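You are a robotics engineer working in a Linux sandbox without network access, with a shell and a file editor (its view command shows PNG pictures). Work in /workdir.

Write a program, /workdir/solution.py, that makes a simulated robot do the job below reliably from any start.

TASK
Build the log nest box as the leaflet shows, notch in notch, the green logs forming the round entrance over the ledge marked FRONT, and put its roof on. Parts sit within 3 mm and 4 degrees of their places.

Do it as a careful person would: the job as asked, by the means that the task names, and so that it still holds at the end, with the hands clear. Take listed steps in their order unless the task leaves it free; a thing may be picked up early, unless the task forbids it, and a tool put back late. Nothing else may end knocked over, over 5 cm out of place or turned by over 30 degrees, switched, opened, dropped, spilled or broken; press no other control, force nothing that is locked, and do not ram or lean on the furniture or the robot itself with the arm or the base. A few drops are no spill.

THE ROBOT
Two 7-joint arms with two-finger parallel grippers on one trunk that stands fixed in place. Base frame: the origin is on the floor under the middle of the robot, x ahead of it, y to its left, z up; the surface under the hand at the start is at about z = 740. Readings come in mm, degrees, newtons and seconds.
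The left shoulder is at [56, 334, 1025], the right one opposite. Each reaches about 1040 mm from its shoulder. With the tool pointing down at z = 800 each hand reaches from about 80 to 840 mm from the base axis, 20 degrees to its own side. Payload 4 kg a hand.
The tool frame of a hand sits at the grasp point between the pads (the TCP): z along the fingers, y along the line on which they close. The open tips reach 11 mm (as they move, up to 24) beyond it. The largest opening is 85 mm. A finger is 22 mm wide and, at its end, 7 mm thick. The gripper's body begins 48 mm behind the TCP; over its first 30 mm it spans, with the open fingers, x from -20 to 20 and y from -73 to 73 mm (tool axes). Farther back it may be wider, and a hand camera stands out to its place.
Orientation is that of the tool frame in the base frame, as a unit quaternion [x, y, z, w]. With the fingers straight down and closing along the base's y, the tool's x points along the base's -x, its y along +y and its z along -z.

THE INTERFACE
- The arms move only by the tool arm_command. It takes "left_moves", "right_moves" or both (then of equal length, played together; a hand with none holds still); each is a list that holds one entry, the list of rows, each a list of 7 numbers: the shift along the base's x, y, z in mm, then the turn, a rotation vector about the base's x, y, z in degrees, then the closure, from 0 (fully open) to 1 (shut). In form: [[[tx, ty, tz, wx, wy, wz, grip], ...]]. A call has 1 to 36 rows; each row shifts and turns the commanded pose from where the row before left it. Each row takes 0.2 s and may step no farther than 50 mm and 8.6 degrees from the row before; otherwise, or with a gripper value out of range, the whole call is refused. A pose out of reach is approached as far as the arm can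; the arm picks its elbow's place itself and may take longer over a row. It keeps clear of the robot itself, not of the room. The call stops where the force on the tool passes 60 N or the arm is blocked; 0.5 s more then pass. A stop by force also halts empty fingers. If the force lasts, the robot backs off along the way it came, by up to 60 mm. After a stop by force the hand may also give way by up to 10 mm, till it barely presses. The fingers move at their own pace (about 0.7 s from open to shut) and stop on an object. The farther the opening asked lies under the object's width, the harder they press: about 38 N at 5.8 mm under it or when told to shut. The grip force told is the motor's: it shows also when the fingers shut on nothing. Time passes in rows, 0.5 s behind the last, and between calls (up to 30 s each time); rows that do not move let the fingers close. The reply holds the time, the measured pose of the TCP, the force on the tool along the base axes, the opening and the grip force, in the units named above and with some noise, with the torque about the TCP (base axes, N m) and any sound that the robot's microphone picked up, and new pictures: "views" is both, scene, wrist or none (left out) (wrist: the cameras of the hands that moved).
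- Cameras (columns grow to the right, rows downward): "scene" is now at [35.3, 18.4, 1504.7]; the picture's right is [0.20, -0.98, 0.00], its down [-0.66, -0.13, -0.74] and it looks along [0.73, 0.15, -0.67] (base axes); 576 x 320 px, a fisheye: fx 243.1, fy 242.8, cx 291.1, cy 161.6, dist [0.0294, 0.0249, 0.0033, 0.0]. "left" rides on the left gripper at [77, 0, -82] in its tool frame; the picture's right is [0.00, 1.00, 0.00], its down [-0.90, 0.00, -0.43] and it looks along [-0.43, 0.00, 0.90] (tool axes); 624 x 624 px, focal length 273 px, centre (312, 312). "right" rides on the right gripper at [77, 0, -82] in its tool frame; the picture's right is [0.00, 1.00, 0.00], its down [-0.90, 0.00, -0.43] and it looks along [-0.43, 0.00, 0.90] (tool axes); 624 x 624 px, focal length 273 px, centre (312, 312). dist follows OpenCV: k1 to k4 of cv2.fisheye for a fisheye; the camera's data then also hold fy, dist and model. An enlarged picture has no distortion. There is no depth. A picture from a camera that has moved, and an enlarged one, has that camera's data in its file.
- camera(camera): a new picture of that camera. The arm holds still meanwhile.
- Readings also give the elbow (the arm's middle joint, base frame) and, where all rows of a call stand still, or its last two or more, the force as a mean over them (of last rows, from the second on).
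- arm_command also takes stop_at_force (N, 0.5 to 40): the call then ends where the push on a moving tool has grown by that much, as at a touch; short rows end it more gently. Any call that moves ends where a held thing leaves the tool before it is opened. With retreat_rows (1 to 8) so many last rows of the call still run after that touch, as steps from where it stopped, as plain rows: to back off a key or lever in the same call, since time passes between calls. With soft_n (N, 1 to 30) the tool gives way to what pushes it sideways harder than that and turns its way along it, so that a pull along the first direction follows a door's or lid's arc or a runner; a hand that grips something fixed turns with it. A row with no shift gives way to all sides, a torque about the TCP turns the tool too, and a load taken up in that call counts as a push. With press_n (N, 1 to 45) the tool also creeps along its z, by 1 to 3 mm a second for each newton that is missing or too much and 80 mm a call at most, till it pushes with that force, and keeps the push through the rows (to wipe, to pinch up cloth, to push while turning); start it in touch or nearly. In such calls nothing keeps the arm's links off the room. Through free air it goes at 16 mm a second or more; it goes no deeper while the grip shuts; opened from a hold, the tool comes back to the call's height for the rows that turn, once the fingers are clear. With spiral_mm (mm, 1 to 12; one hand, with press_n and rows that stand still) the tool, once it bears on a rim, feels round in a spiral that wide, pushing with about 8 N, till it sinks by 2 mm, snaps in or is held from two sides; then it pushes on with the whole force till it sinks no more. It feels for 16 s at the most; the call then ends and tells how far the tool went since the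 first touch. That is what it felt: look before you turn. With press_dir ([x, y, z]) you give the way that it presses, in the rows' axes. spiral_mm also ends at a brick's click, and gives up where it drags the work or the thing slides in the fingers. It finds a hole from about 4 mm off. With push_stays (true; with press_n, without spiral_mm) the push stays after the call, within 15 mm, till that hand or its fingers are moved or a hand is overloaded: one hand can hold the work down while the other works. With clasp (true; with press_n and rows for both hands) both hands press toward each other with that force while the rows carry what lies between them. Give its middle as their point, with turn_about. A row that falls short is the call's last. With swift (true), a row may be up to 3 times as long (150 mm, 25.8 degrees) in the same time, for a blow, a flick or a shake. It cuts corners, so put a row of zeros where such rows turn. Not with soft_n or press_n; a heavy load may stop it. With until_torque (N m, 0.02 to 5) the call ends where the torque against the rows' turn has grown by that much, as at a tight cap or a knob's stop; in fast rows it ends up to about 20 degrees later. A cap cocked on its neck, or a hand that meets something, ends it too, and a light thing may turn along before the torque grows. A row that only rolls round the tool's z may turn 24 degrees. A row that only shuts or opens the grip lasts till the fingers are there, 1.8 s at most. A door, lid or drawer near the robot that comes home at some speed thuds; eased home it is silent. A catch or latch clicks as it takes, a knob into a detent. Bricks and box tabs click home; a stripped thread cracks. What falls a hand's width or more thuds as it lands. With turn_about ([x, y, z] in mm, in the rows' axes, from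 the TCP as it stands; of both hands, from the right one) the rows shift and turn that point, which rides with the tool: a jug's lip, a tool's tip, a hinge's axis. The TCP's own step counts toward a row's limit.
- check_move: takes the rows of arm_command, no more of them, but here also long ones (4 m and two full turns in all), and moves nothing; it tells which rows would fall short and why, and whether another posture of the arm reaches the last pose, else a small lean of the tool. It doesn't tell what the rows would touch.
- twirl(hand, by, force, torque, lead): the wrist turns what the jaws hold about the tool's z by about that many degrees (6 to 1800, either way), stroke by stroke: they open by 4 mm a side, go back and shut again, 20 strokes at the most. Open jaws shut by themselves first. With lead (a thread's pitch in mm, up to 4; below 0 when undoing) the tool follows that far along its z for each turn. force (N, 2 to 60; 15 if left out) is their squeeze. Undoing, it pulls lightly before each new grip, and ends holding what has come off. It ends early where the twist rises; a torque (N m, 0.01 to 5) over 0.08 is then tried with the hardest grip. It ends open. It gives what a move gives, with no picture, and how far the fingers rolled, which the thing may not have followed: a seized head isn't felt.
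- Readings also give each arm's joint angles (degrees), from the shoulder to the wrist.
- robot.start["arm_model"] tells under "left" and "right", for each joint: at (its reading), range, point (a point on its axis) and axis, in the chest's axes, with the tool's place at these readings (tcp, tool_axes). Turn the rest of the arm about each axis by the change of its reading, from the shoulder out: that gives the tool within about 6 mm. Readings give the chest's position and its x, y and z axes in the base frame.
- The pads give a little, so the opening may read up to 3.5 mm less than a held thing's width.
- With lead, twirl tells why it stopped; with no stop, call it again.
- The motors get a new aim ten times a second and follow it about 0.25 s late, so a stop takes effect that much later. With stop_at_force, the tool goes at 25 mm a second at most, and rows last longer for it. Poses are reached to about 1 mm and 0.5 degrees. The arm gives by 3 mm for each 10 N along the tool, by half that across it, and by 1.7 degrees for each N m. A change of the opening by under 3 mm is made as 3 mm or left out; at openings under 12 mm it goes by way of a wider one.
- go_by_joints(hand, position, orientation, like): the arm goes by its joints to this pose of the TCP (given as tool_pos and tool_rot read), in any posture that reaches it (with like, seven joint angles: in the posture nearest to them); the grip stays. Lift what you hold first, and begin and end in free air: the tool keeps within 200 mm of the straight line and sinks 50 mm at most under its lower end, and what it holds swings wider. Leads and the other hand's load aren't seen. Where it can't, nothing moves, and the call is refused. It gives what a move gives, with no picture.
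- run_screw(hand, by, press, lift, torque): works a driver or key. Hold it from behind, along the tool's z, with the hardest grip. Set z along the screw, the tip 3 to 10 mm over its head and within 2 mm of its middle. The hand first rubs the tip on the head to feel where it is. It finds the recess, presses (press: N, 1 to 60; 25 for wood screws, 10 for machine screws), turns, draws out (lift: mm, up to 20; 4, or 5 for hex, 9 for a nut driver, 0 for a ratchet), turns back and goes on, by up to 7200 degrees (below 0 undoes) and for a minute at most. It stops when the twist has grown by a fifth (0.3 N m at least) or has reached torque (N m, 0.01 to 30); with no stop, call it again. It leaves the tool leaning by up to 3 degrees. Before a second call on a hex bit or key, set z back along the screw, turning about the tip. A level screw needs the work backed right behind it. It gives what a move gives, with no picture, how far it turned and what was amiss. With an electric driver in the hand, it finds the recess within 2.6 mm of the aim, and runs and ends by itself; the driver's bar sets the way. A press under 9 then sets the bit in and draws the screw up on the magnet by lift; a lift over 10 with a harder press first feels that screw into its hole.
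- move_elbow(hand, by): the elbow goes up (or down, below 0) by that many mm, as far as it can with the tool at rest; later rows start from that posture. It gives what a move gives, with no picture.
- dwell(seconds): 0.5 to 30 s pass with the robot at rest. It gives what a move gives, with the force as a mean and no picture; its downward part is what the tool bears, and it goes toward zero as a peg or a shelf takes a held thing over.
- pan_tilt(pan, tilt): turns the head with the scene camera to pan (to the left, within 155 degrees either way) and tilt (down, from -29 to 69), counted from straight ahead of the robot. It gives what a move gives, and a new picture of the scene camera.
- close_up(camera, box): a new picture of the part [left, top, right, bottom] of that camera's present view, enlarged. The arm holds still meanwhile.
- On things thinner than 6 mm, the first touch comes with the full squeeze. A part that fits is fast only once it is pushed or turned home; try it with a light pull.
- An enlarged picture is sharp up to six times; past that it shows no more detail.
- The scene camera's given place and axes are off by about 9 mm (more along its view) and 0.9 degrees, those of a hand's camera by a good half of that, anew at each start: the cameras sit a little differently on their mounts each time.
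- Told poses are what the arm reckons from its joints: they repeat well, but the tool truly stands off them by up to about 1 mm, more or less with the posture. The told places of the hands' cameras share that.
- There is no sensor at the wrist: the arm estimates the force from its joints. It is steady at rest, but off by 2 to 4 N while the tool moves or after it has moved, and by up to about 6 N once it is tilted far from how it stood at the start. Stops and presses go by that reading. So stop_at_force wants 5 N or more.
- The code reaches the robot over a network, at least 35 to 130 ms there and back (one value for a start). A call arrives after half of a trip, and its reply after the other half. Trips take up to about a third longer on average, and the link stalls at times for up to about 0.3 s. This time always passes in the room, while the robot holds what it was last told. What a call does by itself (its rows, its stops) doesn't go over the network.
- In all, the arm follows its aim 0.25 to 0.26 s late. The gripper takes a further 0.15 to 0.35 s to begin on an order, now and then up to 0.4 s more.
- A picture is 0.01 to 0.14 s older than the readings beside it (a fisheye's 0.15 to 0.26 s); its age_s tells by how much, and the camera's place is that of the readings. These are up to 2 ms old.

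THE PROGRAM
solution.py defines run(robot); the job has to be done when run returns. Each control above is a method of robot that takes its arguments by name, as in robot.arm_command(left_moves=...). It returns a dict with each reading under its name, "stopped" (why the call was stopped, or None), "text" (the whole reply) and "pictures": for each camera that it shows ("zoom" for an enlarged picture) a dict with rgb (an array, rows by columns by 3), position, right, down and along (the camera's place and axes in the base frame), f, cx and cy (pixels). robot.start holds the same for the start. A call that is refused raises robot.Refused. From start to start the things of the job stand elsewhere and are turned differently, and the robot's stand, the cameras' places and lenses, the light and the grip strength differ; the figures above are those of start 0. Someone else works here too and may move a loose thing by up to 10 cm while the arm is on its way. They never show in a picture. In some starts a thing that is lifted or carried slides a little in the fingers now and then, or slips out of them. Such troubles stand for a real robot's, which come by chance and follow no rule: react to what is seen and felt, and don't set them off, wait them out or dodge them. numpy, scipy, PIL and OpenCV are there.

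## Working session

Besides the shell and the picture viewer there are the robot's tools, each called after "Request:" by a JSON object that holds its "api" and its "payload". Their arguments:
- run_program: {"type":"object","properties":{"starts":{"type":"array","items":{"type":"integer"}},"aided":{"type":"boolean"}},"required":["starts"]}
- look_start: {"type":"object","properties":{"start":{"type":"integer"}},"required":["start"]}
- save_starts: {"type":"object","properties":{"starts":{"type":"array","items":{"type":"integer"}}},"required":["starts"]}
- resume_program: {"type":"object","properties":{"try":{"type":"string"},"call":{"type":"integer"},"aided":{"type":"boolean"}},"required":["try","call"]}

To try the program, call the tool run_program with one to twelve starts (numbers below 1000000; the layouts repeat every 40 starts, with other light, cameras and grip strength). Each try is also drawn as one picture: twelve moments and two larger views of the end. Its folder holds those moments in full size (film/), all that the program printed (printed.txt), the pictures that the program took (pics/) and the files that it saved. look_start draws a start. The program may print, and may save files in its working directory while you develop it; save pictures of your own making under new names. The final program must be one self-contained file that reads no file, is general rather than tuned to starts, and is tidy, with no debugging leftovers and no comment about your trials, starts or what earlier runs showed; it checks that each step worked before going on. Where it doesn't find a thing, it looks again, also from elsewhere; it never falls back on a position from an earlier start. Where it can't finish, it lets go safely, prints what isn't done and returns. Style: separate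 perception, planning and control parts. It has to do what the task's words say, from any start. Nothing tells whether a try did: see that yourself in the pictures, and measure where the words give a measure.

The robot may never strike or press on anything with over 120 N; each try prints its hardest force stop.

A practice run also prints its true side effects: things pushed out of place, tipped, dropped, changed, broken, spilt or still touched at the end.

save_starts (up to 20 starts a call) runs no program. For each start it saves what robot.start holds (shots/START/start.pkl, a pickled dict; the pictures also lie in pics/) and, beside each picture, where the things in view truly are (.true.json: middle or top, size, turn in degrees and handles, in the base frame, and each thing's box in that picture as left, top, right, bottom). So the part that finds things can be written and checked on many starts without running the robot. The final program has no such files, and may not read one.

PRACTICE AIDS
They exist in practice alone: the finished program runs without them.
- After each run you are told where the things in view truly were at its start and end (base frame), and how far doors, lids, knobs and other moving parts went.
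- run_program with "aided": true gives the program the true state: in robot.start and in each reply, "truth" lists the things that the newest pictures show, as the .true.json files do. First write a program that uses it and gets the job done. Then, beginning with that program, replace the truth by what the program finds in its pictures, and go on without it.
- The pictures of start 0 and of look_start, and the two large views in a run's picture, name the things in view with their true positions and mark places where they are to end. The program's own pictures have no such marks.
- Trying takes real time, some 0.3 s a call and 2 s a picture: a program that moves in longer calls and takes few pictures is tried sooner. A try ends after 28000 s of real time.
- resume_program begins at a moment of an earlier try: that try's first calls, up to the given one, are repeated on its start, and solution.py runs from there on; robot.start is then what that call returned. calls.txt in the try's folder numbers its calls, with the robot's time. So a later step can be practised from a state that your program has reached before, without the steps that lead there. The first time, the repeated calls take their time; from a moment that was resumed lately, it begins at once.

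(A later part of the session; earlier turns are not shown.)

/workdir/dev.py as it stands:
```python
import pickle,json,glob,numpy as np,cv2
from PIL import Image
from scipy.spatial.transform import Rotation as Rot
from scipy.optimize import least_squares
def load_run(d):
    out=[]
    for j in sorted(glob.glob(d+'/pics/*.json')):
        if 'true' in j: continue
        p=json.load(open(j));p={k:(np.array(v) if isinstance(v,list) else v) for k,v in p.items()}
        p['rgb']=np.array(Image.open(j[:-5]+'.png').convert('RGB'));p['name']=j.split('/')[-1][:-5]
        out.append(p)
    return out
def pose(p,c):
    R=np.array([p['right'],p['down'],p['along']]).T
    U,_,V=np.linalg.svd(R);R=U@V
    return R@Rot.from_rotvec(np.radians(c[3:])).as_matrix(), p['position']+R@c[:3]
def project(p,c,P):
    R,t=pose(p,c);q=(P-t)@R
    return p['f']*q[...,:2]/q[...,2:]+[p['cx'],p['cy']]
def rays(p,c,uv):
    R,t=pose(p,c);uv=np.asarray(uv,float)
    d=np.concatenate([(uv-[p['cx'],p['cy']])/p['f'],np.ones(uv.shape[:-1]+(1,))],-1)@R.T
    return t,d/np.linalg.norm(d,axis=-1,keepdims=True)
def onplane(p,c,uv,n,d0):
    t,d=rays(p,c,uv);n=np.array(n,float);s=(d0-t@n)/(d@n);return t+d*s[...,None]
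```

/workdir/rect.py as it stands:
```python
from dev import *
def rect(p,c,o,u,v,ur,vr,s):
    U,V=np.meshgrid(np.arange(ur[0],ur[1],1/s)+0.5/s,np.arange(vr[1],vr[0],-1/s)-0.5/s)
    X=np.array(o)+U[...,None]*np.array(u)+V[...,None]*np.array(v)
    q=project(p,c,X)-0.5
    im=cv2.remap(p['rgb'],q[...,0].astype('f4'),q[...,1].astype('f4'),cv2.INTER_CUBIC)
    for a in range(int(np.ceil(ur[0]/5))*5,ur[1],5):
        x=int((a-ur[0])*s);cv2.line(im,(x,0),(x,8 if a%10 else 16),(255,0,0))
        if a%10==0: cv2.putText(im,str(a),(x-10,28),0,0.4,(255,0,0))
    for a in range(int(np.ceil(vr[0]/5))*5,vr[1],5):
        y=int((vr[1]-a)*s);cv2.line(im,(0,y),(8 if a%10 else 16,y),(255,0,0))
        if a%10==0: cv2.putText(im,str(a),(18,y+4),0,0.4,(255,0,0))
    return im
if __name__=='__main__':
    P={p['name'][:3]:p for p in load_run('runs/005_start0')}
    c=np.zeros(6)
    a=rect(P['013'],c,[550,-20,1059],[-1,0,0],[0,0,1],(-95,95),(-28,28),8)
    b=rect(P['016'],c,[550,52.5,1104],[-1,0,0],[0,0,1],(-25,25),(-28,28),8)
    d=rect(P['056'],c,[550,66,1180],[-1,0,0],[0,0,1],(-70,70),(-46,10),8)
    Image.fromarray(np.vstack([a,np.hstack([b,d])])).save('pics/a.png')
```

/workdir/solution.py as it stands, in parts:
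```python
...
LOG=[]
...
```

```bash
cd /workdir; mkdir -p src; cat > src/0_head.py <<'E'
"""Builds the log nest box: eight courses of notched logs, two gables and the roof.

Lengths are in mm and angles in degrees; a pose is a 4 x 4 matrix in the robot's base frame.
"""
import itertools
from dataclasses import dataclass, field

import cv2
import numpy as np
from scipy.spatial import ConvexHull
from scipy.spatial.transform import Rotation


E
cat > src/1_geometry.py <<'E'
# ======================================================================================
# Geometry
# ======================================================================================

def frame(position=(0, 0, 0), yaw=0.0, pitch=0.0, roll=0.0):
    """The pose at a position, turned about z, with its x raised by pitch, rolled about its x."""
    pose = np.eye(4)
    pose[:3, :3] = Rotation.from_euler("ZYX", [yaw, -pitch, roll], degrees=True).as_matrix()
    pose[:3, 3] = position
    return pose


def twist(vector):
    """The pose of a shift and a rotation vector."""
    pose = np.eye(4)
    pose[:3, :3] = Rotation.from_rotvec(np.array(vector[3:], float), degrees=True).as_matrix()
    pose[:3, 3] = vector[:3]
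    return pose


def inverse(pose):
    return np.linalg.inv(pose)


def apply(pose, points):
    return np.asarray(points, float) @ pose[:3, :3].T + pose[:3, 3]


def raised(pose, by):
    return frame((0, 0, by)) @ pose


def step_between(start, end):
    """The shift and the rotation vector, in base axes, that lead from one pose to another."""
    turn = Rotation.from_matrix(end[:3, :3] @ start[:3, :3].T).as_rotvec(degrees=True)
    return np.concatenate([end[:3, 3] - start[:3, 3], turn])


def heading(pose):
    return float(np.degrees(np.arctan2(pose[1, 0], pose[0, 0])))


def wrap(angle, period=360.0):
    return (angle + period / 2) % period - period / 2


def box(xs, ys, zs):
    return np.array(list(itertools.product(xs, ys, zs)), float)


class Solid:
    """A union of convex pieces, each given by its corners."""

    def __init__(self, pieces):
        self.pieces = [np.asarray(piece, float) for piece in pieces]
        self.hulls = [ConvexHull(piece) for piece in self.pieces]
        faces = [np.unique(hull.equations.round(5) + 0.0, axis=0) for hull in self.hulls]
        most = max(len(planes) for planes in faces)
        self.planes = np.array([np.resize(planes, (most, 4)) for planes in faces])
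        corners = np.concatenate(self.pieces)
        self.low, self.high = corners.min(axis=0), corners.max(axis=0)

    def distance(self, points):
        """How far points lie outside the solid at least (below 0 inside)."""
        sides = np.tensordot(points, self.planes[..., :3], ([-1], [2])) + self.planes[..., 3]
        return sides.max(axis=-1).min(axis=-1)

    def hides(self, eye, points, margin=-0.3):
        """Which points the solid, grown by margin, hides from the eye."""
        hidden = np.zeros(len(points), bool)
        rays = points - eye
        with np.errstate(divide="ignore", invalid="ignore"):
            low, high = (self.low - margin - eye) / rays, (self.high + margin - eye) / rays
            enter = np.minimum(low, high).max(axis=1)
            near = (enter < np.maximum(low, high).min(axis=1)) & (enter < 1)
            at_eye = self.planes[..., :3] @ eye + self.planes[..., 3] - margin
            rate = np.tensordot(rays[near], self.planes[..., :3], ([-1], [2]))
            crossing = -at_eye / rate
        enter = np.where(rate < 0, crossing, 0.0).max(axis=2).clip(0)
        leave = np.where(rate >= 0, crossing, 1.0).min(axis=2).clip(max=1)
        hidden[near] = (enter < leave).any(axis=1)
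        return hidden


class Shape(Solid):
    """A solid with points along its edges; each has its edge's direction and its wedge."""

    def __init__(self, pieces, spacing=3.0):
        super().__init__(pieces)
        points, tangents = [], []
        for corners, hull in zip(self.pieces, self.hulls):
            for face, neighbours in enumerate(hull.neighbors):
                for k, other in enumerate(neighbours):
                    if other < face or hull.equations[face, :3] @ hull.equations[other, :3] > 0.9999:
                        continue
                    a, b = corners[np.delete(hull.simplices[face], k)]
                    length = np.linalg.norm(b - a)
                    if length < 4.0:
                        continue
                    count = int(round(length / (spacing if length > 25 else spacing / 2)))
                    points.extend(a + (b - a) * (np.arange(count)[:, None] + 1) / (count + 1))
                    tangents.extend([(b - a) / length] * count)
        points, first = np.unique(np.round(points, 3), axis=0, return_index=True)
        tangents = np.array(tangents)[first]
        u = np.cross(tangents, [0.31, 0.52, 0.80])
        u /= np.linalg.norm(u, axis=1, keepdims=True)
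        v = np.cross(tangents, u)
        angles = np.linspace(0, 2 * np.pi, 120, endpoint=False)
        inward, share = np.zeros_like(points), np.zeros(len(points))
        for angle in angles:
            way = np.cos(angle) * u + np.sin(angle) * v
            inside = self.distance(points + 0.3 * way) < 1e-3
            inward += way * inside[:, None]
            share += inside / len(angles)
        real = (np.abs(share - 0.5) > 0.012) & (share < 0.9) & (share > 0.05)
        self.points, self.tangents = points[real], tangents[real]
        self.inward = inward[real] / np.linalg.norm(inward[real], axis=1, keepdims=True)
        self.half_angle = share[real] * np.pi


def carved(section, stations):
    """Convex pieces of a bar along x with a (y, z) section, cut to (x, bottom, top) stations."""
    def cut(x, bottom, top):
        levels = [bottom, top] + [z for _, z in section if bottom < z < top]
        widths = np.interp(levels, [z for _, z in section], [y for y, _ in section])
        return [(x, side * y, z) for y, z in zip(widths, levels) for side in (-1, 1)]

    whole = [(-x, bottom, top) for x, bottom, top in stations[::-1] if x > 0] + list(stations)
    return [cut(*a) + cut(*b) for a, b in zip(whole, whole[1:]) if b[0] > a[0]]


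E
cat > src/2_kit.py <<'E'
# ======================================================================================
# The kit
# ======================================================================================

TABLE_Z = 740.0
NOTCH = 58.0
COURSE = 17.0
LOG_SECTION = [(6.5, -16), (9.2, -10), (10, -3), (10, 3), (9.2, 10), (6.5, 16)]


def notched(half_length, bottom, top):
    """The stations from a notch's inner mouth to the end; bottom and top map a depth to a z."""
    cuts = [(-12.6, 0), (-10.6, 2.5), (-10.6, 7.5), (10.6, 7.5), (10.6, 2.5), (12.6, 0), (half_length - NOTCH, 0)]
    return [(NOTCH + dx, bottom(NOTCH + dx, depth), top(NOTCH + dx, depth)) for dx, depth in cuts]


def log_pieces(hollow=0):
    """A log about its middle; hollow is 1 or -1 for half an entrance in its top or bottom."""
    arc = [(0, 2.0), (7.5, 4.0), (13.0, 9.5), (15.0, 16.0)] if hollow else []
    middle = [(x, -16, z) if hollow > 0 else (x, -z, 16) for x, z in arc]
    return carved(LOG_SECTION, middle + notched(82.5, lambda x, d: d - 16, lambda x, d: 16 - d))


def gable_pieces(half=82.5, t=10, top=56, slope=0.6):
    return carved([(t, -16), (t, 60)], [(0, -16, top)] + notched(half, lambda x, d: d - 16, lambda x, d: top - slope * x))


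def roof_pieces(half=95, span=101, slope=0.6, thick=9.5, ridge_w=12, ridge_lo=62, ridge_hi=88, apex=68, lean=4):
    slabs = [[(x, side * y, z) for x in (-half, half) for y, z in
              ((0, apex - thick), (0, apex - 6), (10, apex - 6), (span, apex - slope * span), (span - lean, apex - thick - slope * (span - lean)))] for side in (-1, 1)]
    return slabs + [box((-half, half), (-ridge_w, ridge_w), (ridge_lo, ridge_hi))]


def base_pieces(x0=-110, x1=82, w=82, h=16, c=20):
    sill = carved(LOG_SECTION, notched(82.5, lambda x, d: h - c, lambda x, d: 16 - d))
    return [box((x0, x1), (-w, w), (0, h))] + [np.array(p) + (0, y, c) for p in sill for y in (-NOTCH, NOTCH)]


E
cat > src/3_perception.py <<'E'
# ======================================================================================
# Perception
# ======================================================================================

def gripper_solid(opening):
    """The room that the fingers and the gripper's body take up, in the tool frame."""
    inner = opening / 2
    tip = finger_reach(opening)
    pieces = [box((-38, 38), (-45, 45), (-130, -76)), box((-20, 20), (-45, 45), (-78, -46))]
    for side in (-1, 1):
        pieces.append(box((-11, 11), (side * inner, side * (inner + 7)), (tip - 38, tip)))
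        pieces.append(box((-8, 8), (side * (inner + 7), side * (inner + 13)), (tip - 38, tip - 4)))
        pieces.append(np.concatenate([box((-19, 19), (side * (inner - 1), side * (inner + 33)), (tip - 37,)),
                                      box((-20, 20), (0, side * 73), (-62, -78))]))
    return Solid(pieces)


def finger_reach(opening):
    """How far the fingertips stand beyond the TCP."""
    return float(np.interp(opening, [0, 20, 40, 60, 85], [24.3, 24.0, 22.3, 18.8, 11.0]))


class View:
    """A picture of a hand camera, with the places of the camera and the gripper."""

    def __init__(self, picture, tool, opening):
        self.rgb = picture["rgb"].astype(np.float32)
        self.focal, self.centre = picture["f"], np.array([picture["cx"], picture["cy"]]) - 0.5
        axes = np.array([picture["right"], picture["down"], picture["along"]], float).T
        self.told = np.eye(4)
        self.told[:3, :3] = Rotation.from_matrix(axes).as_matrix()
        self.told[:3, 3] = picture["position"]
        self.camera = self.told
        self.tool, self.gripper = tool, gripper_solid(opening)
        red, green, blue = np.moveaxis(cv2.GaussianBlur(self.rgb, (0, 0), 0.7) + 10, 2, 0)
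        self.warmth = np.log((red + green) / (2 * blue))
        self.redness = np.log(red / green)

    def calibrate(self, mount_error):
        self.camera = self.told @ twist(mount_error)
        return self

    def pixels(self, in_camera):
        return self.focal * in_camera[..., :2] / in_camera[..., 2:].clip(1.0) + self.centre

    def sees(self, points, obstacles=(), border=6):
        """Which points lie in the picture, clear of the gripper and of (solid, pose) obstacles."""
        in_camera = apply(inverse(self.camera), points)
        pixels = self.pixels(in_camera)
        size = np.array(self.rgb.shape[1::-1])
        seen = (in_camera[:, 2] > 20) & (pixels > border).all(axis=1) & (pixels < size - border).all(axis=1)
        for solid, pose, margin in [(self.gripper, self.tool, 1.5)] + [(*o, -0.3) for o in obstacles]:
            local = inverse(pose)
            seen[seen] = ~solid.hides(apply(local, self.camera[:3, 3]), apply(local, points[seen]), margin)
        return seen


def sample(image, pixels):
    flat = pixels.reshape(len(pixels), -1, 2).astype(np.float32)
    values = cv2.remap(image, flat, None, cv2.INTER_LINEAR, borderMode=cv2.BORDER_REPLICATE)
    return values.reshape(pixels.shape[:-1] + image.shape[2:])


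class EdgeProbe:
    """The visible edge points of a shape in a view, and how edge-like the picture is across them."""

    def __init__(self, view, shape, pose, obstacles, radius, outline_only=False):
        eye = apply(inverse(pose), view.camera[:3, 3])
        sight = shape.points - eye
        sight -= shape.tangents * (sight * shape.tangents).sum(axis=1, keepdims=True)
        sight /= np.linalg.norm(sight, axis=1, keepdims=True)
        outline = np.abs((sight * shape.inward).sum(axis=1)) < np.cos(shape.half_angle)
        keep = outline if outline_only else outline | (np.abs(shape.half_angle - np.pi / 2) > 0.35)
        keep = np.flatnonzero(keep)
        keep = keep[view.sees(apply(pose, shape.points[keep]), [(shape, pose), *obstacles])]
        self.index, self.view = keep, view
        self.points, self.outline = shape.points[keep], outline[keep]
        self.offsets = np.arange(-radius, radius + 0.01, 0.5)
        if not len(keep):
            self.strength = self.step = np.zeros((0, len(self.offsets)))
            self.pixels = self.normals = np.zeros((0, 2))
            return
        relative = inverse(view.camera) @ pose
        self.pixels = view.pixels(apply(relative, self.points))
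        along = view.pixels(apply(relative, self.points + shape.tangents[keep])) - self.pixels
        along /= np.linalg.norm(along, axis=1, keepdims=True) + 1e-9
        self.normals = along[:, ::-1] * [1, -1]
        inward = view.pixels(apply(relative, self.points + shape.inward[keep])) - self.pixels
        self.normals *= np.where((self.normals * inward).sum(axis=1) > 0, -1, 1)[:, None]
        wide = np.arange(-radius - 2.5, radius + 2.51, 0.5)
        grid = (self.pixels[:, None, None] + wide[:, None, None] * self.normals[:, None, None]
                + np.array([-1.5, 0, 1.5])[:, None] * along[:, None, None])
        colour = sample(view.rgb, grid).mean(axis=2)
        warm = sample(view.warmth, grid).mean(axis=2).clip(-0.1, 0.25)
        change = np.linalg.norm(colour[:, 6:-4] - colour[:, 4:-6], axis=2)
        self.strength = change / (colour[:, 5:-5].mean(axis=2) + 60)
        self.step = ((warm[:, :-10] - warm[:, 10:]) / 0.35).clip(0, 1) * self.outline[:, None]

    def shift(self, relative):
        """How far each point lies across its edge for another pose of the shape in the camera."""
        return ((self.view.pixels(apply(relative, self.points)) - self.pixels) * self.normals).sum(axis=1)

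    def nearest_edges(self, shift, spread):
        """For each point, the offset of the edge near shift, and how much it can be trusted."""
        evidence = np.minimum(self.strength, 0.6) ** 2 * (0.15 + self.step)
        evidence = evidence * np.exp(-0.5 * ((self.offsets - shift[:, None]) / spread) ** 2)
        total = evidence.sum(axis=1)
        return (evidence @ self.offsets + 1e-9 * shift) / (total + 1e-9), total / (total + 0.01 * spread)


def fit(sights, place, start, prior, radii=(10, 5, 3), outline_only=False):
    """Finds the parameters x at which shapes' edges lie best on the pictures' edges.

    sights are (view, shape, obstacles); place(x) gives each sight's pose in its camera's frame;
    prior is how far each parameter is expected to lie from its start.
    """
    start, prior = np.array(start, float), np.array(prior, float)
    x = start.copy()
    for radius in radii:
        poses = place(x)
        probes = [EdgeProbe(view, shape, view.camera @ pose, obstacles, radius, outline_only or radius > 6)
                  for (view, shape, obstacles), pose in zip(sights, poses)]
        slopes = np.array([np.concatenate([p.shift(q) for p, q in zip(probes, place(x + 0.01 * unit))]) / 0.01
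                           for unit in np.eye(len(x))]).T
        bounds = np.cumsum([len(p.points) for p in probes])[:-1]
        change = np.zeros(len(x))
        for spread in np.geomspace(radius / 1.6, max(radius / 4, 0.8), 10):
            found = [p.nearest_edges(s, spread) for p, s in zip(probes, np.split(slopes @ change, bounds))]
            offsets, weights = (np.concatenate(column) for column in zip(*found))
            weighted = slopes.T * weights / 4.0
            change = np.linalg.solve(weighted @ slopes + np.diag(prior ** -2.0),
                                     weighted @ offsets - (x - start) / prior ** 2)
        x += change
    return x


E
cat > build.sh <<'E'
cd /workdir; cat src/[0-9]_*.py > ${1:-solution.py}
E
sh build.sh lib.py
cat >> dev.py <<'E'
def draw(view,items,scale=1,img=None,radius=1):
    import lib as S
    im=view.rgb.astype(np.uint8) if img is None else img
    if scale!=1 and img is None: im=cv2.resize(im,None,fx=scale,fy=scale,interpolation=cv2.INTER_CUBIC)
    im=np.ascontiguousarray(im)
    for shape,pose,obs in items:
        p=S.EdgeProbe(view,shape,pose,obs,2)
        for (u,v),o in zip(p.pixels,p.outline):
            cv2.circle(im,(int(round((u+0.5)*scale*16-8)),int(round((v+0.5)*scale*16-8))),int(radius*12),(255,0,255) if o else (0,255,255),-1,cv2.LINE_AA,4)
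    return im
MOUNT=np.array([[0,-.9031,-.4294,77.2],[1,0,0,0],[0,-.4294,.9031,-81.3],[0,0,0,1]])
def mkview(p,opening=85):
    import lib as S
    v=S.View(p,None,opening);v.tool=v.told@np.linalg.inv(MOUNT);v.name=p.get('name');return v
def grid(ims,cols,out='pics/a.png'):
    ims=list(ims)
    while len(ims)%cols: ims.append(np.zeros_like(ims[0]))
    Image.fromarray(np.vstack([np.hstack(ims[i:i+cols]) for i in range(0,len(ims),cols)])).save(out)
E
cat > geo1.py <<'E'
from dev import *
import lib as S,time
V=[mkview(p) for p in load_run('runs/004_start0') if ('right' in p['name'] or 'zoom' in p['name']) and p['name'][:3]!='000']
t=time.time();LOG=S.Shape(S.log_pieces());UP=S.Shape(S.log_pieces(1));DN=S.Shape(S.log_pieces(-1));print(time.time()-t,len(LOG.points))
shapes=[UP,DN,LOG,LOG];P0=[[556,-48,-12],[544,-110,0],[570,-156,-7],[573,-206,-2]]
W=[v for v in V if 'right' in v.name]
def poses(x): return [S.frame((x[7+3*k],x[8+3*k],756+x[6]),x[9+3*k]) for k in range(4)]
x=np.array([3,-2,-4,0,0,0,0]+sum(P0,[]),float)
for it,radii in enumerate([(12,8),(8,5),(4,3)]):
    for v in V: v.calibrate(x[:6])
    ps=poses(x)
    sights=[(v,shapes[k],[(shapes[j],ps[j]) for j in range(4) if j!=k]) for v in W for k in range(4)]
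    def place(x):
        ps=poses(x);return [S.inverse(v.told@S.twist(x[:6]))@ps[k] for v in W for k in range(4)]
    t=time.time();x=S.fit(sights,place,x,[5,5,5,1,1,1,5]+[3]*12,radii);print(x.round(2),time.time()-t)
for v in V: v.calibrate(x[:6])
ps=poses(x);Z={v.name[:3]:v for v in V}
np.save('cal0.npy',x[:6])
grid([draw(Z[n],[(shapes[k],ps[k],[(shapes[j],ps[j]) for j in range(4) if j!=k]) for k in range(4)]) for n in ('009','032','029')],3)
E
python3 geo1.py
```

```text
0.6362051963806152 1164
[ 2.8700e+00 -1.7900e+00 -8.5100e+00 -2.2000e-01  2.2000e-01 -1.1000e-01
  7.0000e-02  5.5705e+02 -4.7060e+01 -1.2450e+01  5.4580e+02 -1.0904e+02
  5.2000e-01  5.7100e+02 -1.5488e+02 -6.7100e+00  5.7465e+02 -2.0464e+02
 -2.4600e+00] 0.4415314197540283
[ 2.8600e+00 -2.0100e+00 -8.5500e+00 -2.6000e-01  2.2000e-01 -1.3000e-01
 -1.0000e-02  5.5695e+02 -4.7050e+01 -1.2410e+01  5.4575e+02 -1.0901e+02
  5.2000e-01  5.7096e+02 -1.5489e+02 -6.6900e+00  5.7463e+02 -2.0466e+02
 -2.4100e+00] 0.490750789642334
[ 2.8100e+00 -2.0200e+00 -8.5500e+00 -2.7000e-01  2.4000e-01 -1.3000e-01
 -3.0000e-02  5.5699e+02 -4.7090e+01 -1.2410e+01  5.4579e+02 -1.0905e+02
  5.1000e-01  5.7097e+02 -1.5489e+02 -6.6900e+00  5.7466e+02 -2.0469e+02
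 -2.4100e+00] 0.5610206127166748
```

View /workdir/pics/a.png

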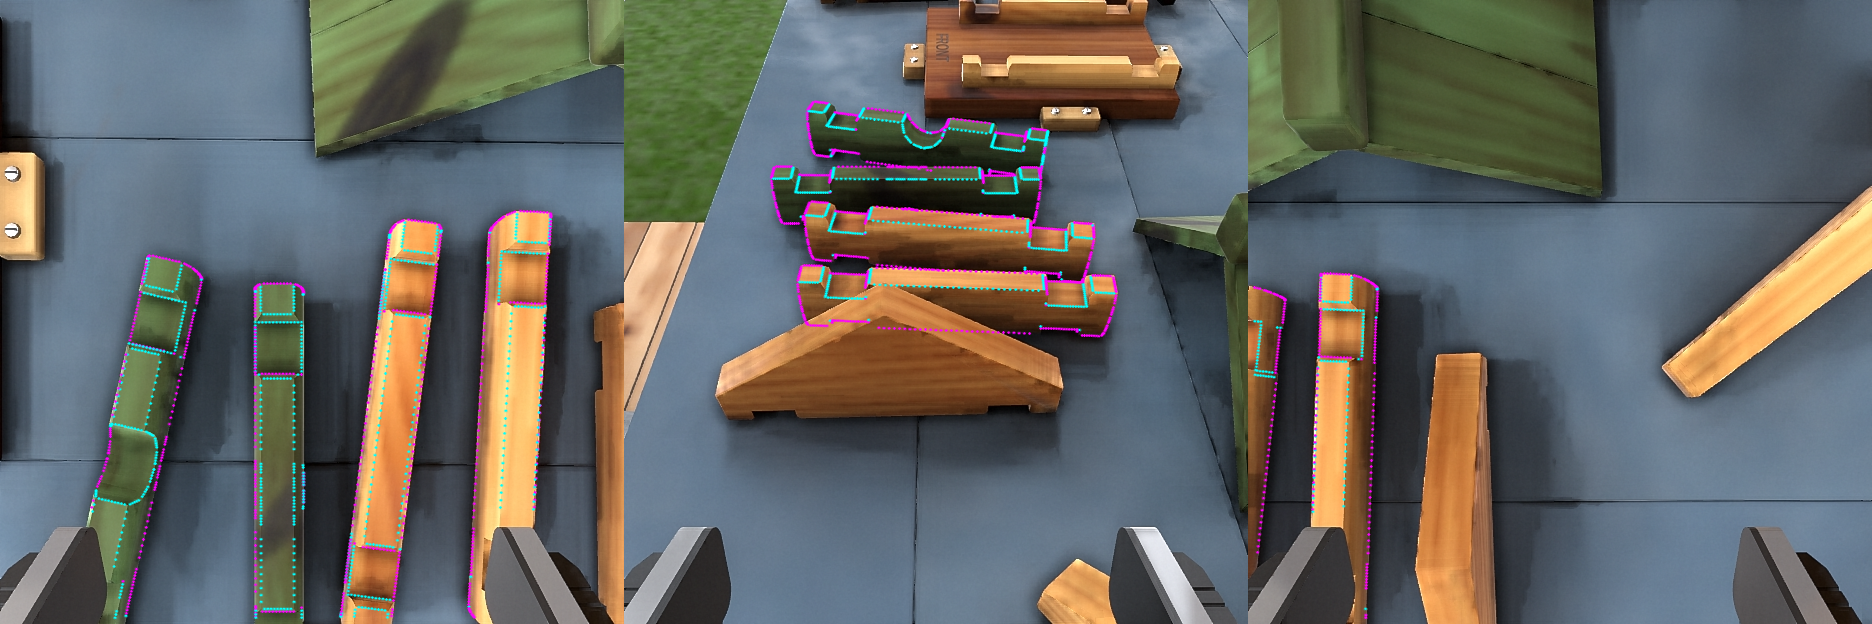

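```bash
cd /workdir; cat > geo2.py <<'E'
from dev import *
from rect import rect
P={p['name'][:3]:p for p in load_run('runs/004_start0')}
c=np.load('cal0.npy')
a=rect(P['032'],c,[542,-268,740],[1,0,0],[0,0,1],(-95,95),(-8,80),5)
b=rect(P['032'],c,[665,31,740],[1,0,0],[0,0,1],(-120,100),(-8,46),4.32)[:,:950]
d=rect(P['027'],c,[696,-220,740],[0,-1,0],[0,0,1],(-110,110),(-8,100),4.32)[:,:950]
e=rect(P['016'],c,[665,100,756],[1,0,0],[0,1,0],(-125,105),(-110,110),4)
L=np.vstack([a,b,d]);E=np.zeros((L.shape[0],e.shape[1],3),np.uint8);E[:len(e)]=e
Image.fromarray(np.hstack([L,E])).save('pics/a.png')
E
python3 geo2.py
```

```text
(no output)
```

View /workdir/pics/a.png

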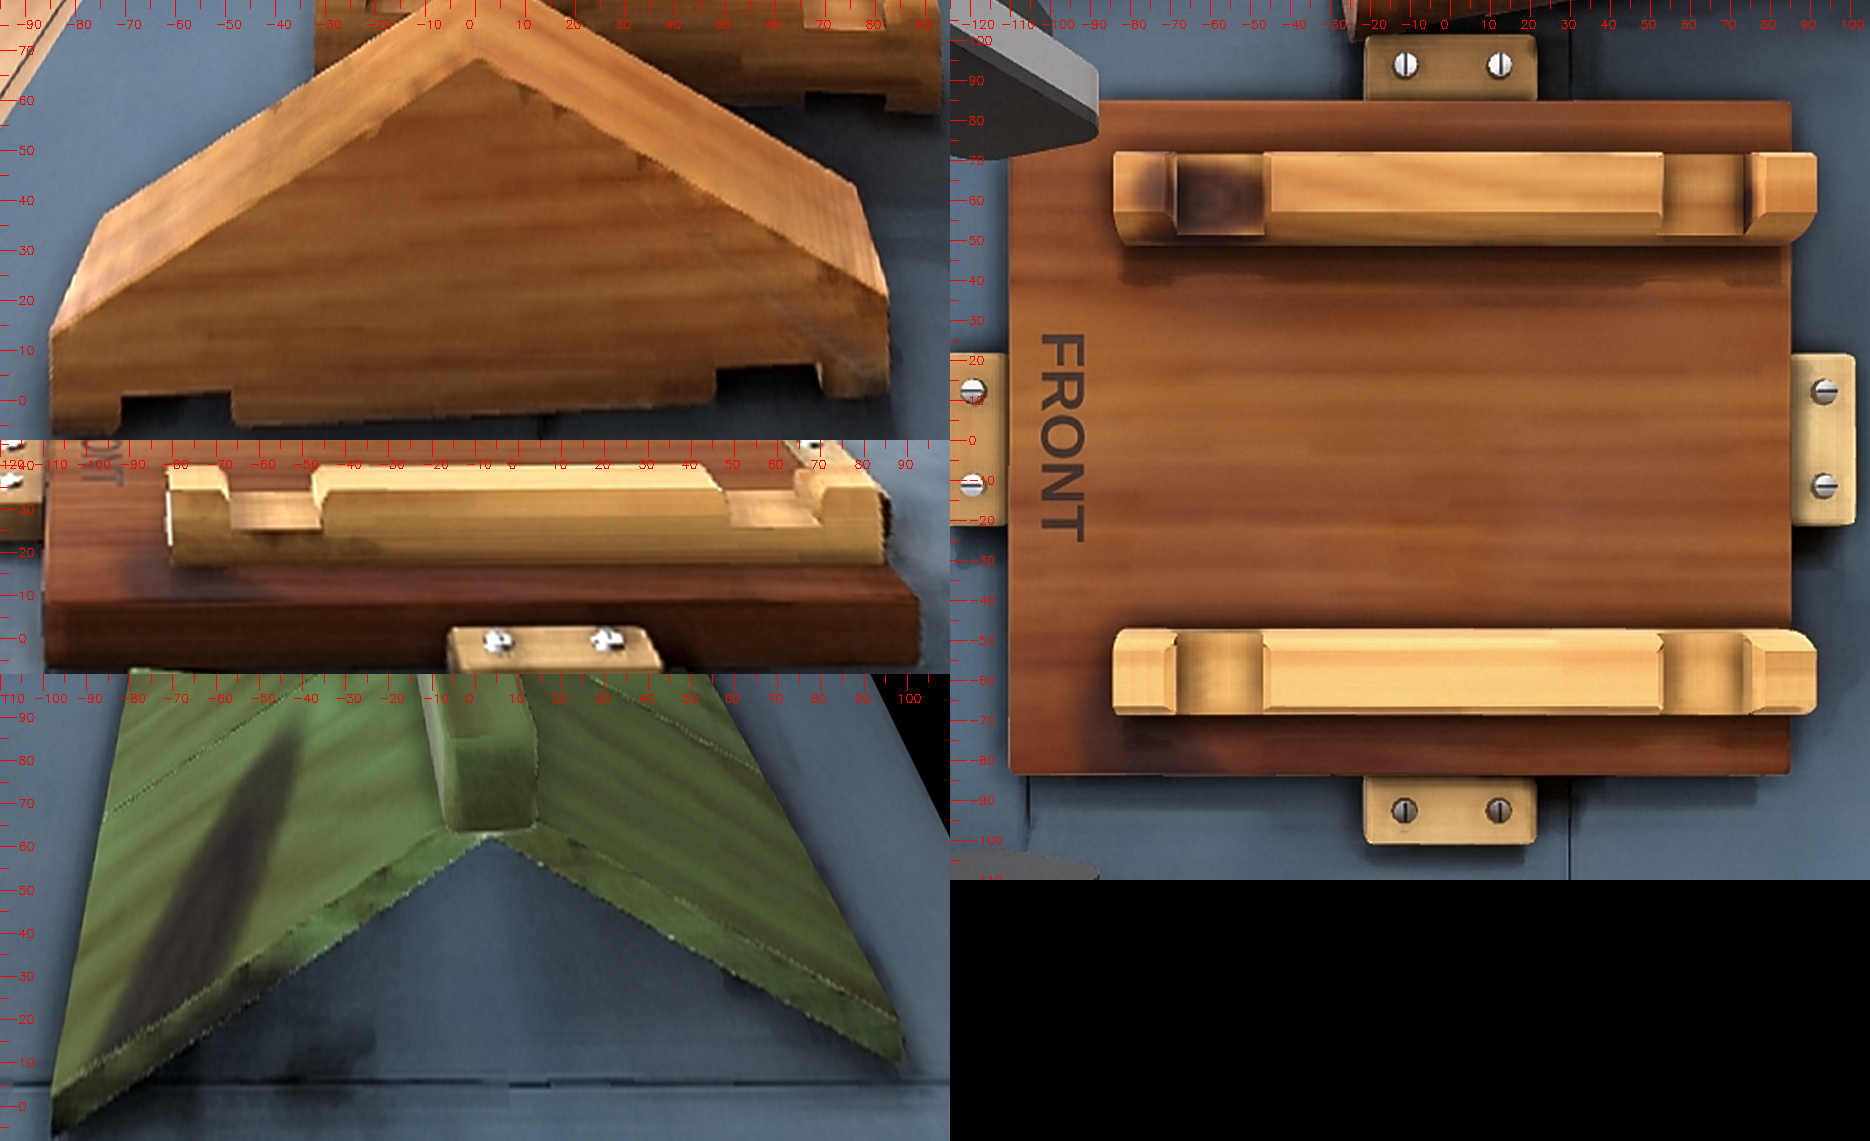

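```bash
cd /workdir; cat > geo3.py <<'E'
from dev import *
import lib as S,time
from scipy.spatial import cKDTree
np.set_printoptions(suppress=True,linewidth=200)
c=np.load('cal0.npy')
V=[mkview(p).calibrate(c) for p in load_run('runs/004_start0') if ('right' in p['name'] or 'zoom' in p['name']) and p['name'][:3]!='000']
Z={v.name[:3]:v for v in V}
def shapefit(fn,par,sig,poses,obs=[]):
    names=list(par);x=np.array([par[n] for n in names]+sum([list(p[0]) for p in poses],[]),float);n=len(names)
    prior=np.array(sig+[3]*(3*len(poses)),float)
    mk=lambda x:S.Shape(fn(**dict(zip(names,x[:n]))))
    ps=lambda x:[S.frame((x[n+3*k],x[n+3*k+1],poses[k][1]),x[n+3*k+2]) for k in range(len(poses))]
    for radius in (12,8,6,4,3,3):
        sh=mk(x);pr=[(k,S.EdgeProbe(v,sh,ps(x)[k],obs,radius,radius>6)) for v in V for k in range(len(poses))]
        J=[]
        for i in range(len(x)):
            e=min(0.03,prior[i]/50);y=x.copy();y[i]+=e
            pts=sh.points
            if i<n:
                s2=mk(y);d,j=cKDTree(s2.points).query(sh.points);pts=np.where((d<0.2)[:,None],s2.points[j],sh.points)
            col=[]
            for k,p in pr:
                old=p.points;p.points=pts[p.index];col.append(p.shift(S.inverse(p.view.camera)@ps(y)[k])/e);p.points=old
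            J.append(np.concatenate(col))
        J=np.array(J).T;b=np.cumsum([len(p.points) for k,p in pr])[:-1];ch=np.zeros(len(x))
        for spread in np.geomspace(radius/1.6,max(radius/4,1),12):
            f=[p.nearest_edges(s,spread) for (k,p),s in zip(pr,np.split(J@ch,b))];o,w=(np.concatenate(a) for a in zip(*f))
            ch=np.linalg.solve((J.T*w)@J+np.diag(prior**-2.)*20,(J.T*w)@o)
        x+=ch
    print(dict(zip(names,x[:n].round(3).tolist())),x[n:].round(2))
    return mk(x),ps(x)
def gable(half,t,top,slope):
    return S.carved([(t,-16),(t,60)],[(0,-16,top)]+S.notched(half,lambda x,d:d-16,lambda x,d:top-slope*x))
def roof(half,span,slope,thick,rw,rlo,rhi,rhalf):
    apex=slope*span
    slabs=[[(x,side*y,z) for x in (-half,half) for y,z in ((0,apex),(0,apex+thick),(span,thick),(span,0))] for side in (-1,1)]
    return slabs+[S.box((-rhalf,rhalf),(-rw,rw),(rlo,rhi))]
def base(x0,x1,w,h,c):
    sill=S.carved(S.LOG_SECTION,S.notched(82.5,lambda x,d:-2.5,lambda x,d:16-d))
    return [S.box((x0,x1),(-w,w),(0,h))]+[np.array(p)+(0,y,c) for p in sill for y in (-58,58)]
g,gp=shapefit(gable,dict(half=82.5,t=9.5,top=56,slope=.625),[2,2,2,.02],[([542,-258,1],756),([666,-420,131],756)])
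r,rp=shapefit(roof,dict(half=95,span=97.5,slope=.625,thick=8,rw=11.5,rlo=63,rhi=88,rhalf=95.2),[2,2,.02,2,2,2,2,2],[([793,-217,2.5],740)])
b,bp=shapefit(base,dict(x0=-110.5,x1=84.5,w=84.5,h=16,c=16.5),[2]*5,[([665,100.5,0],740)])
grid([draw(Z[n],[(g,gp[0],[]),(g,gp[1],[]),(r,rp[0],[]),(b,bp[0],[])]) for n in ('032','034','027','025','021','012')],3)
E
python3 geo3.py
```

```text
{'half': 82.432, 't': 10.087, 'top': 54.812, 'slope': 0.62} [ 542.09 -260.65    1.98  666.09 -420.87  130.64]
{'half': 94.851, 'span': 100.245, 'slope': 0.625, 'thick': 10.132, 'rw': 10.448, 'rlo': 65.651, 'rhi': 87.959, 'rhalf': 97.252} [ 790.66 -218.32    2.84]
{'x0': -111.768, 'x1': 84.591, 'w': 84.646, 'h': 15.48, 'c': 16.516} [666.52 100.5   -0.03]
```

View /workdir/pics/a.png

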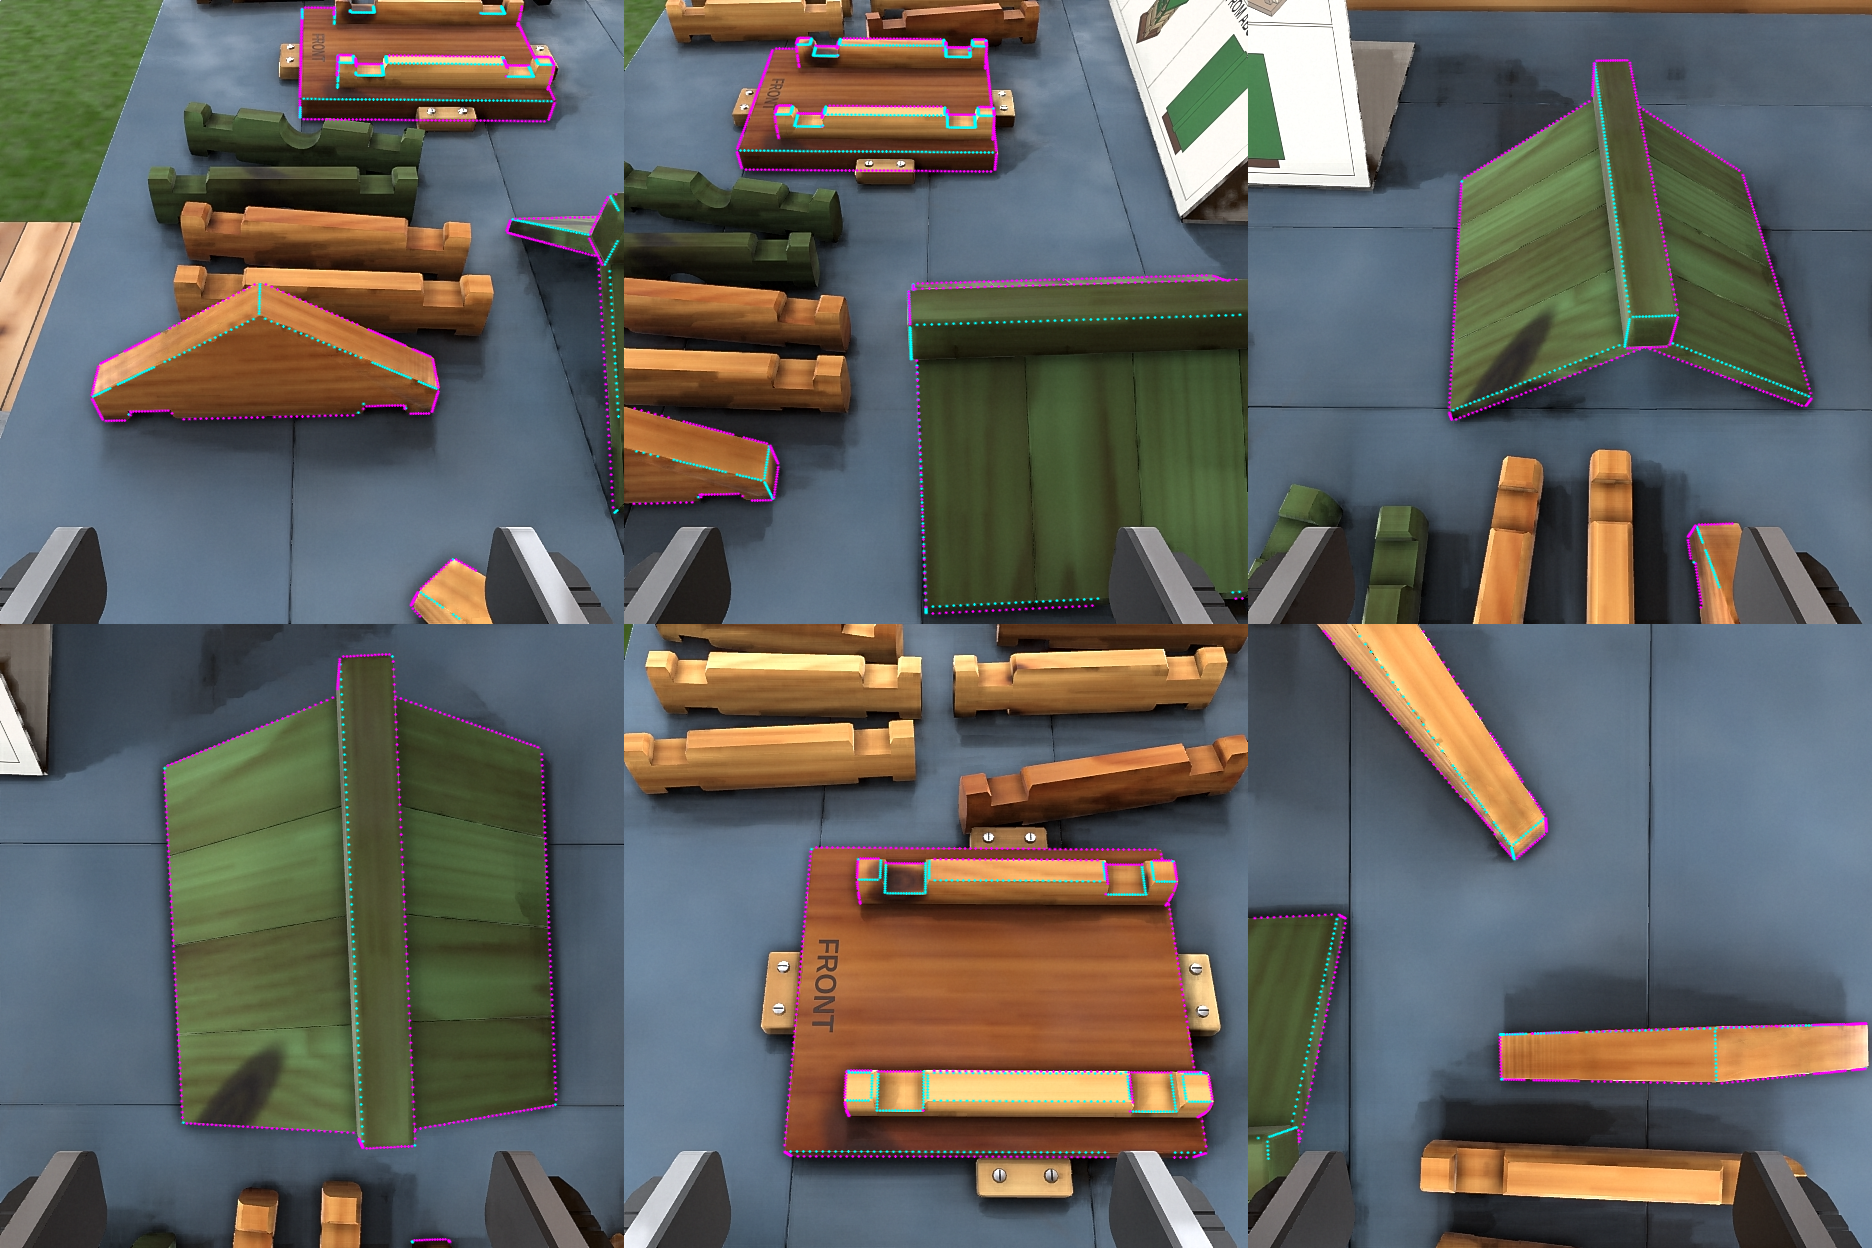

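```bash
cd /workdir
cat > geo4.py <<'E'
from dev import *
P={p['name'][:3]:p for p in load_run('runs/005_start0')}
p=P['056'];c=np.zeros(6)
uv=lambda x,y:((x-561)/0.9,(y-561)/0.9)
t,d=rays(p,c,np.array([uv(836,643),uv(836,712),uv(762,767),uv(913,767),uv(762,791),uv(913,791),uv(778,826),uv(897,826)]))
s=(65-t[1])/d[0,1];z=(t+d[0]*s)[2];print('near apex z',z,t)
X=t+d[1]*(z-t[2])/d[1,2];print('cleat apex',X)
for k in (2,3,4,5): print(t+d[k]*(X[1]-t[1])/d[k,1])
zb=(t+d[4]*(X[1]-t[1])/d[4,1])[2]
for k in (6,7): print(t+d[k]*(zb-t[2])/d[k,2])
im=p['rgb'][130:330,190:430].astype(float);im=(255*(im/255)**0.6).astype(np.uint8)
q=P['054']['rgb'][310:430,220:400].astype(float);q=(255*(q/255)**0.6).astype(np.uint8)
Image.fromarray(np.hstack([cv2.resize(im,(600,500),interpolation=cv2.INTER_CUBIC),cv2.resize(q,(750,500),interpolation=cv2.INTER_CUBIC)])).save('pics/a.png')
E
python3 geo4.py
```

```text
near apex z 1151.316181014605 [ 549.   281.5 1076.1]
cleat apex [ 551.67178933    6.27884962 1151.31618101]
[ 582.00598054    6.27884962 1133.98216237]
[ 520.52703292    6.27884962 1133.54073488]
[ 582.56495351    6.27884962 1125.93155913]
[ 520.12813282    6.27884962 1125.48909528]
[ 585.64459544  -83.41015118 1125.93155913]
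[ 518.60484324  -86.83701988 1125.93155913]
```

View /workdir/pics/a.png

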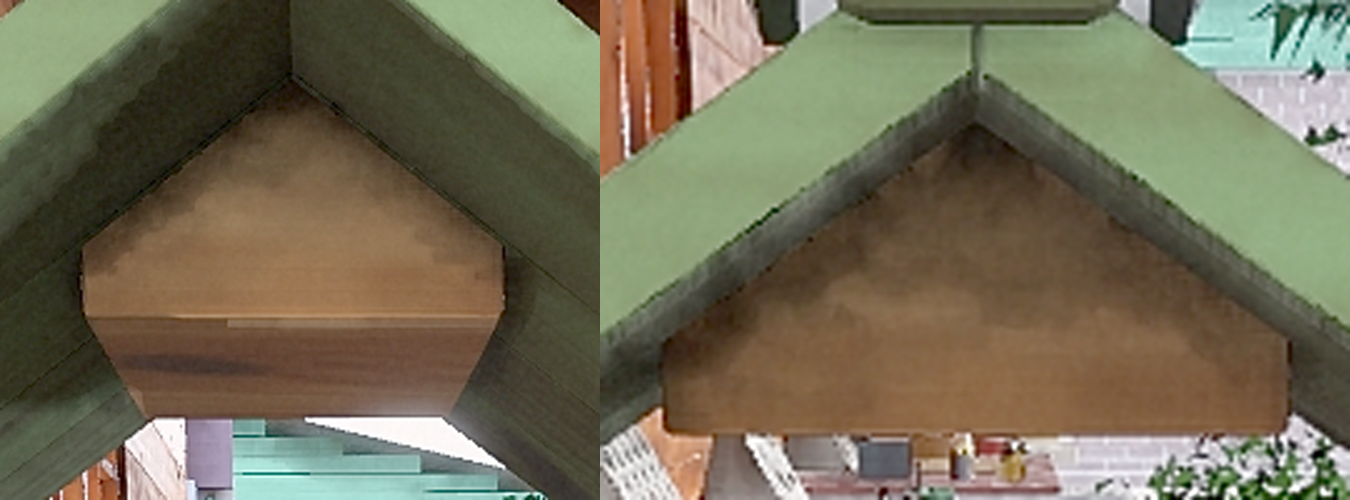

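```bash
cd /workdir; df -h . | tail -1
cat > geo5.py <<'E'
from dev import *
from rect import rect
P={p['name'][:3]:p for p in load_run('runs/005_start0')}
c=np.zeros(6)
def g(im): return (255*(im/255.)**0.6).astype(np.uint8)
a=g(rect(P['016'],c,[550,-25,1120],[-1,0,0],[0,0,1],(-80,80),(-35,90),5))
b=g(rect(P['012'],c,[550,-30,1075],[-1,0,0],[0,0,1],(-110,110),(-40,210),2.5))
Image.fromarray(np.hstack([a,b])).save('pics/a.png')
E
python3 geo5.py
```

```text
/dev/vda        252G  1.5G   80G   2% /
```

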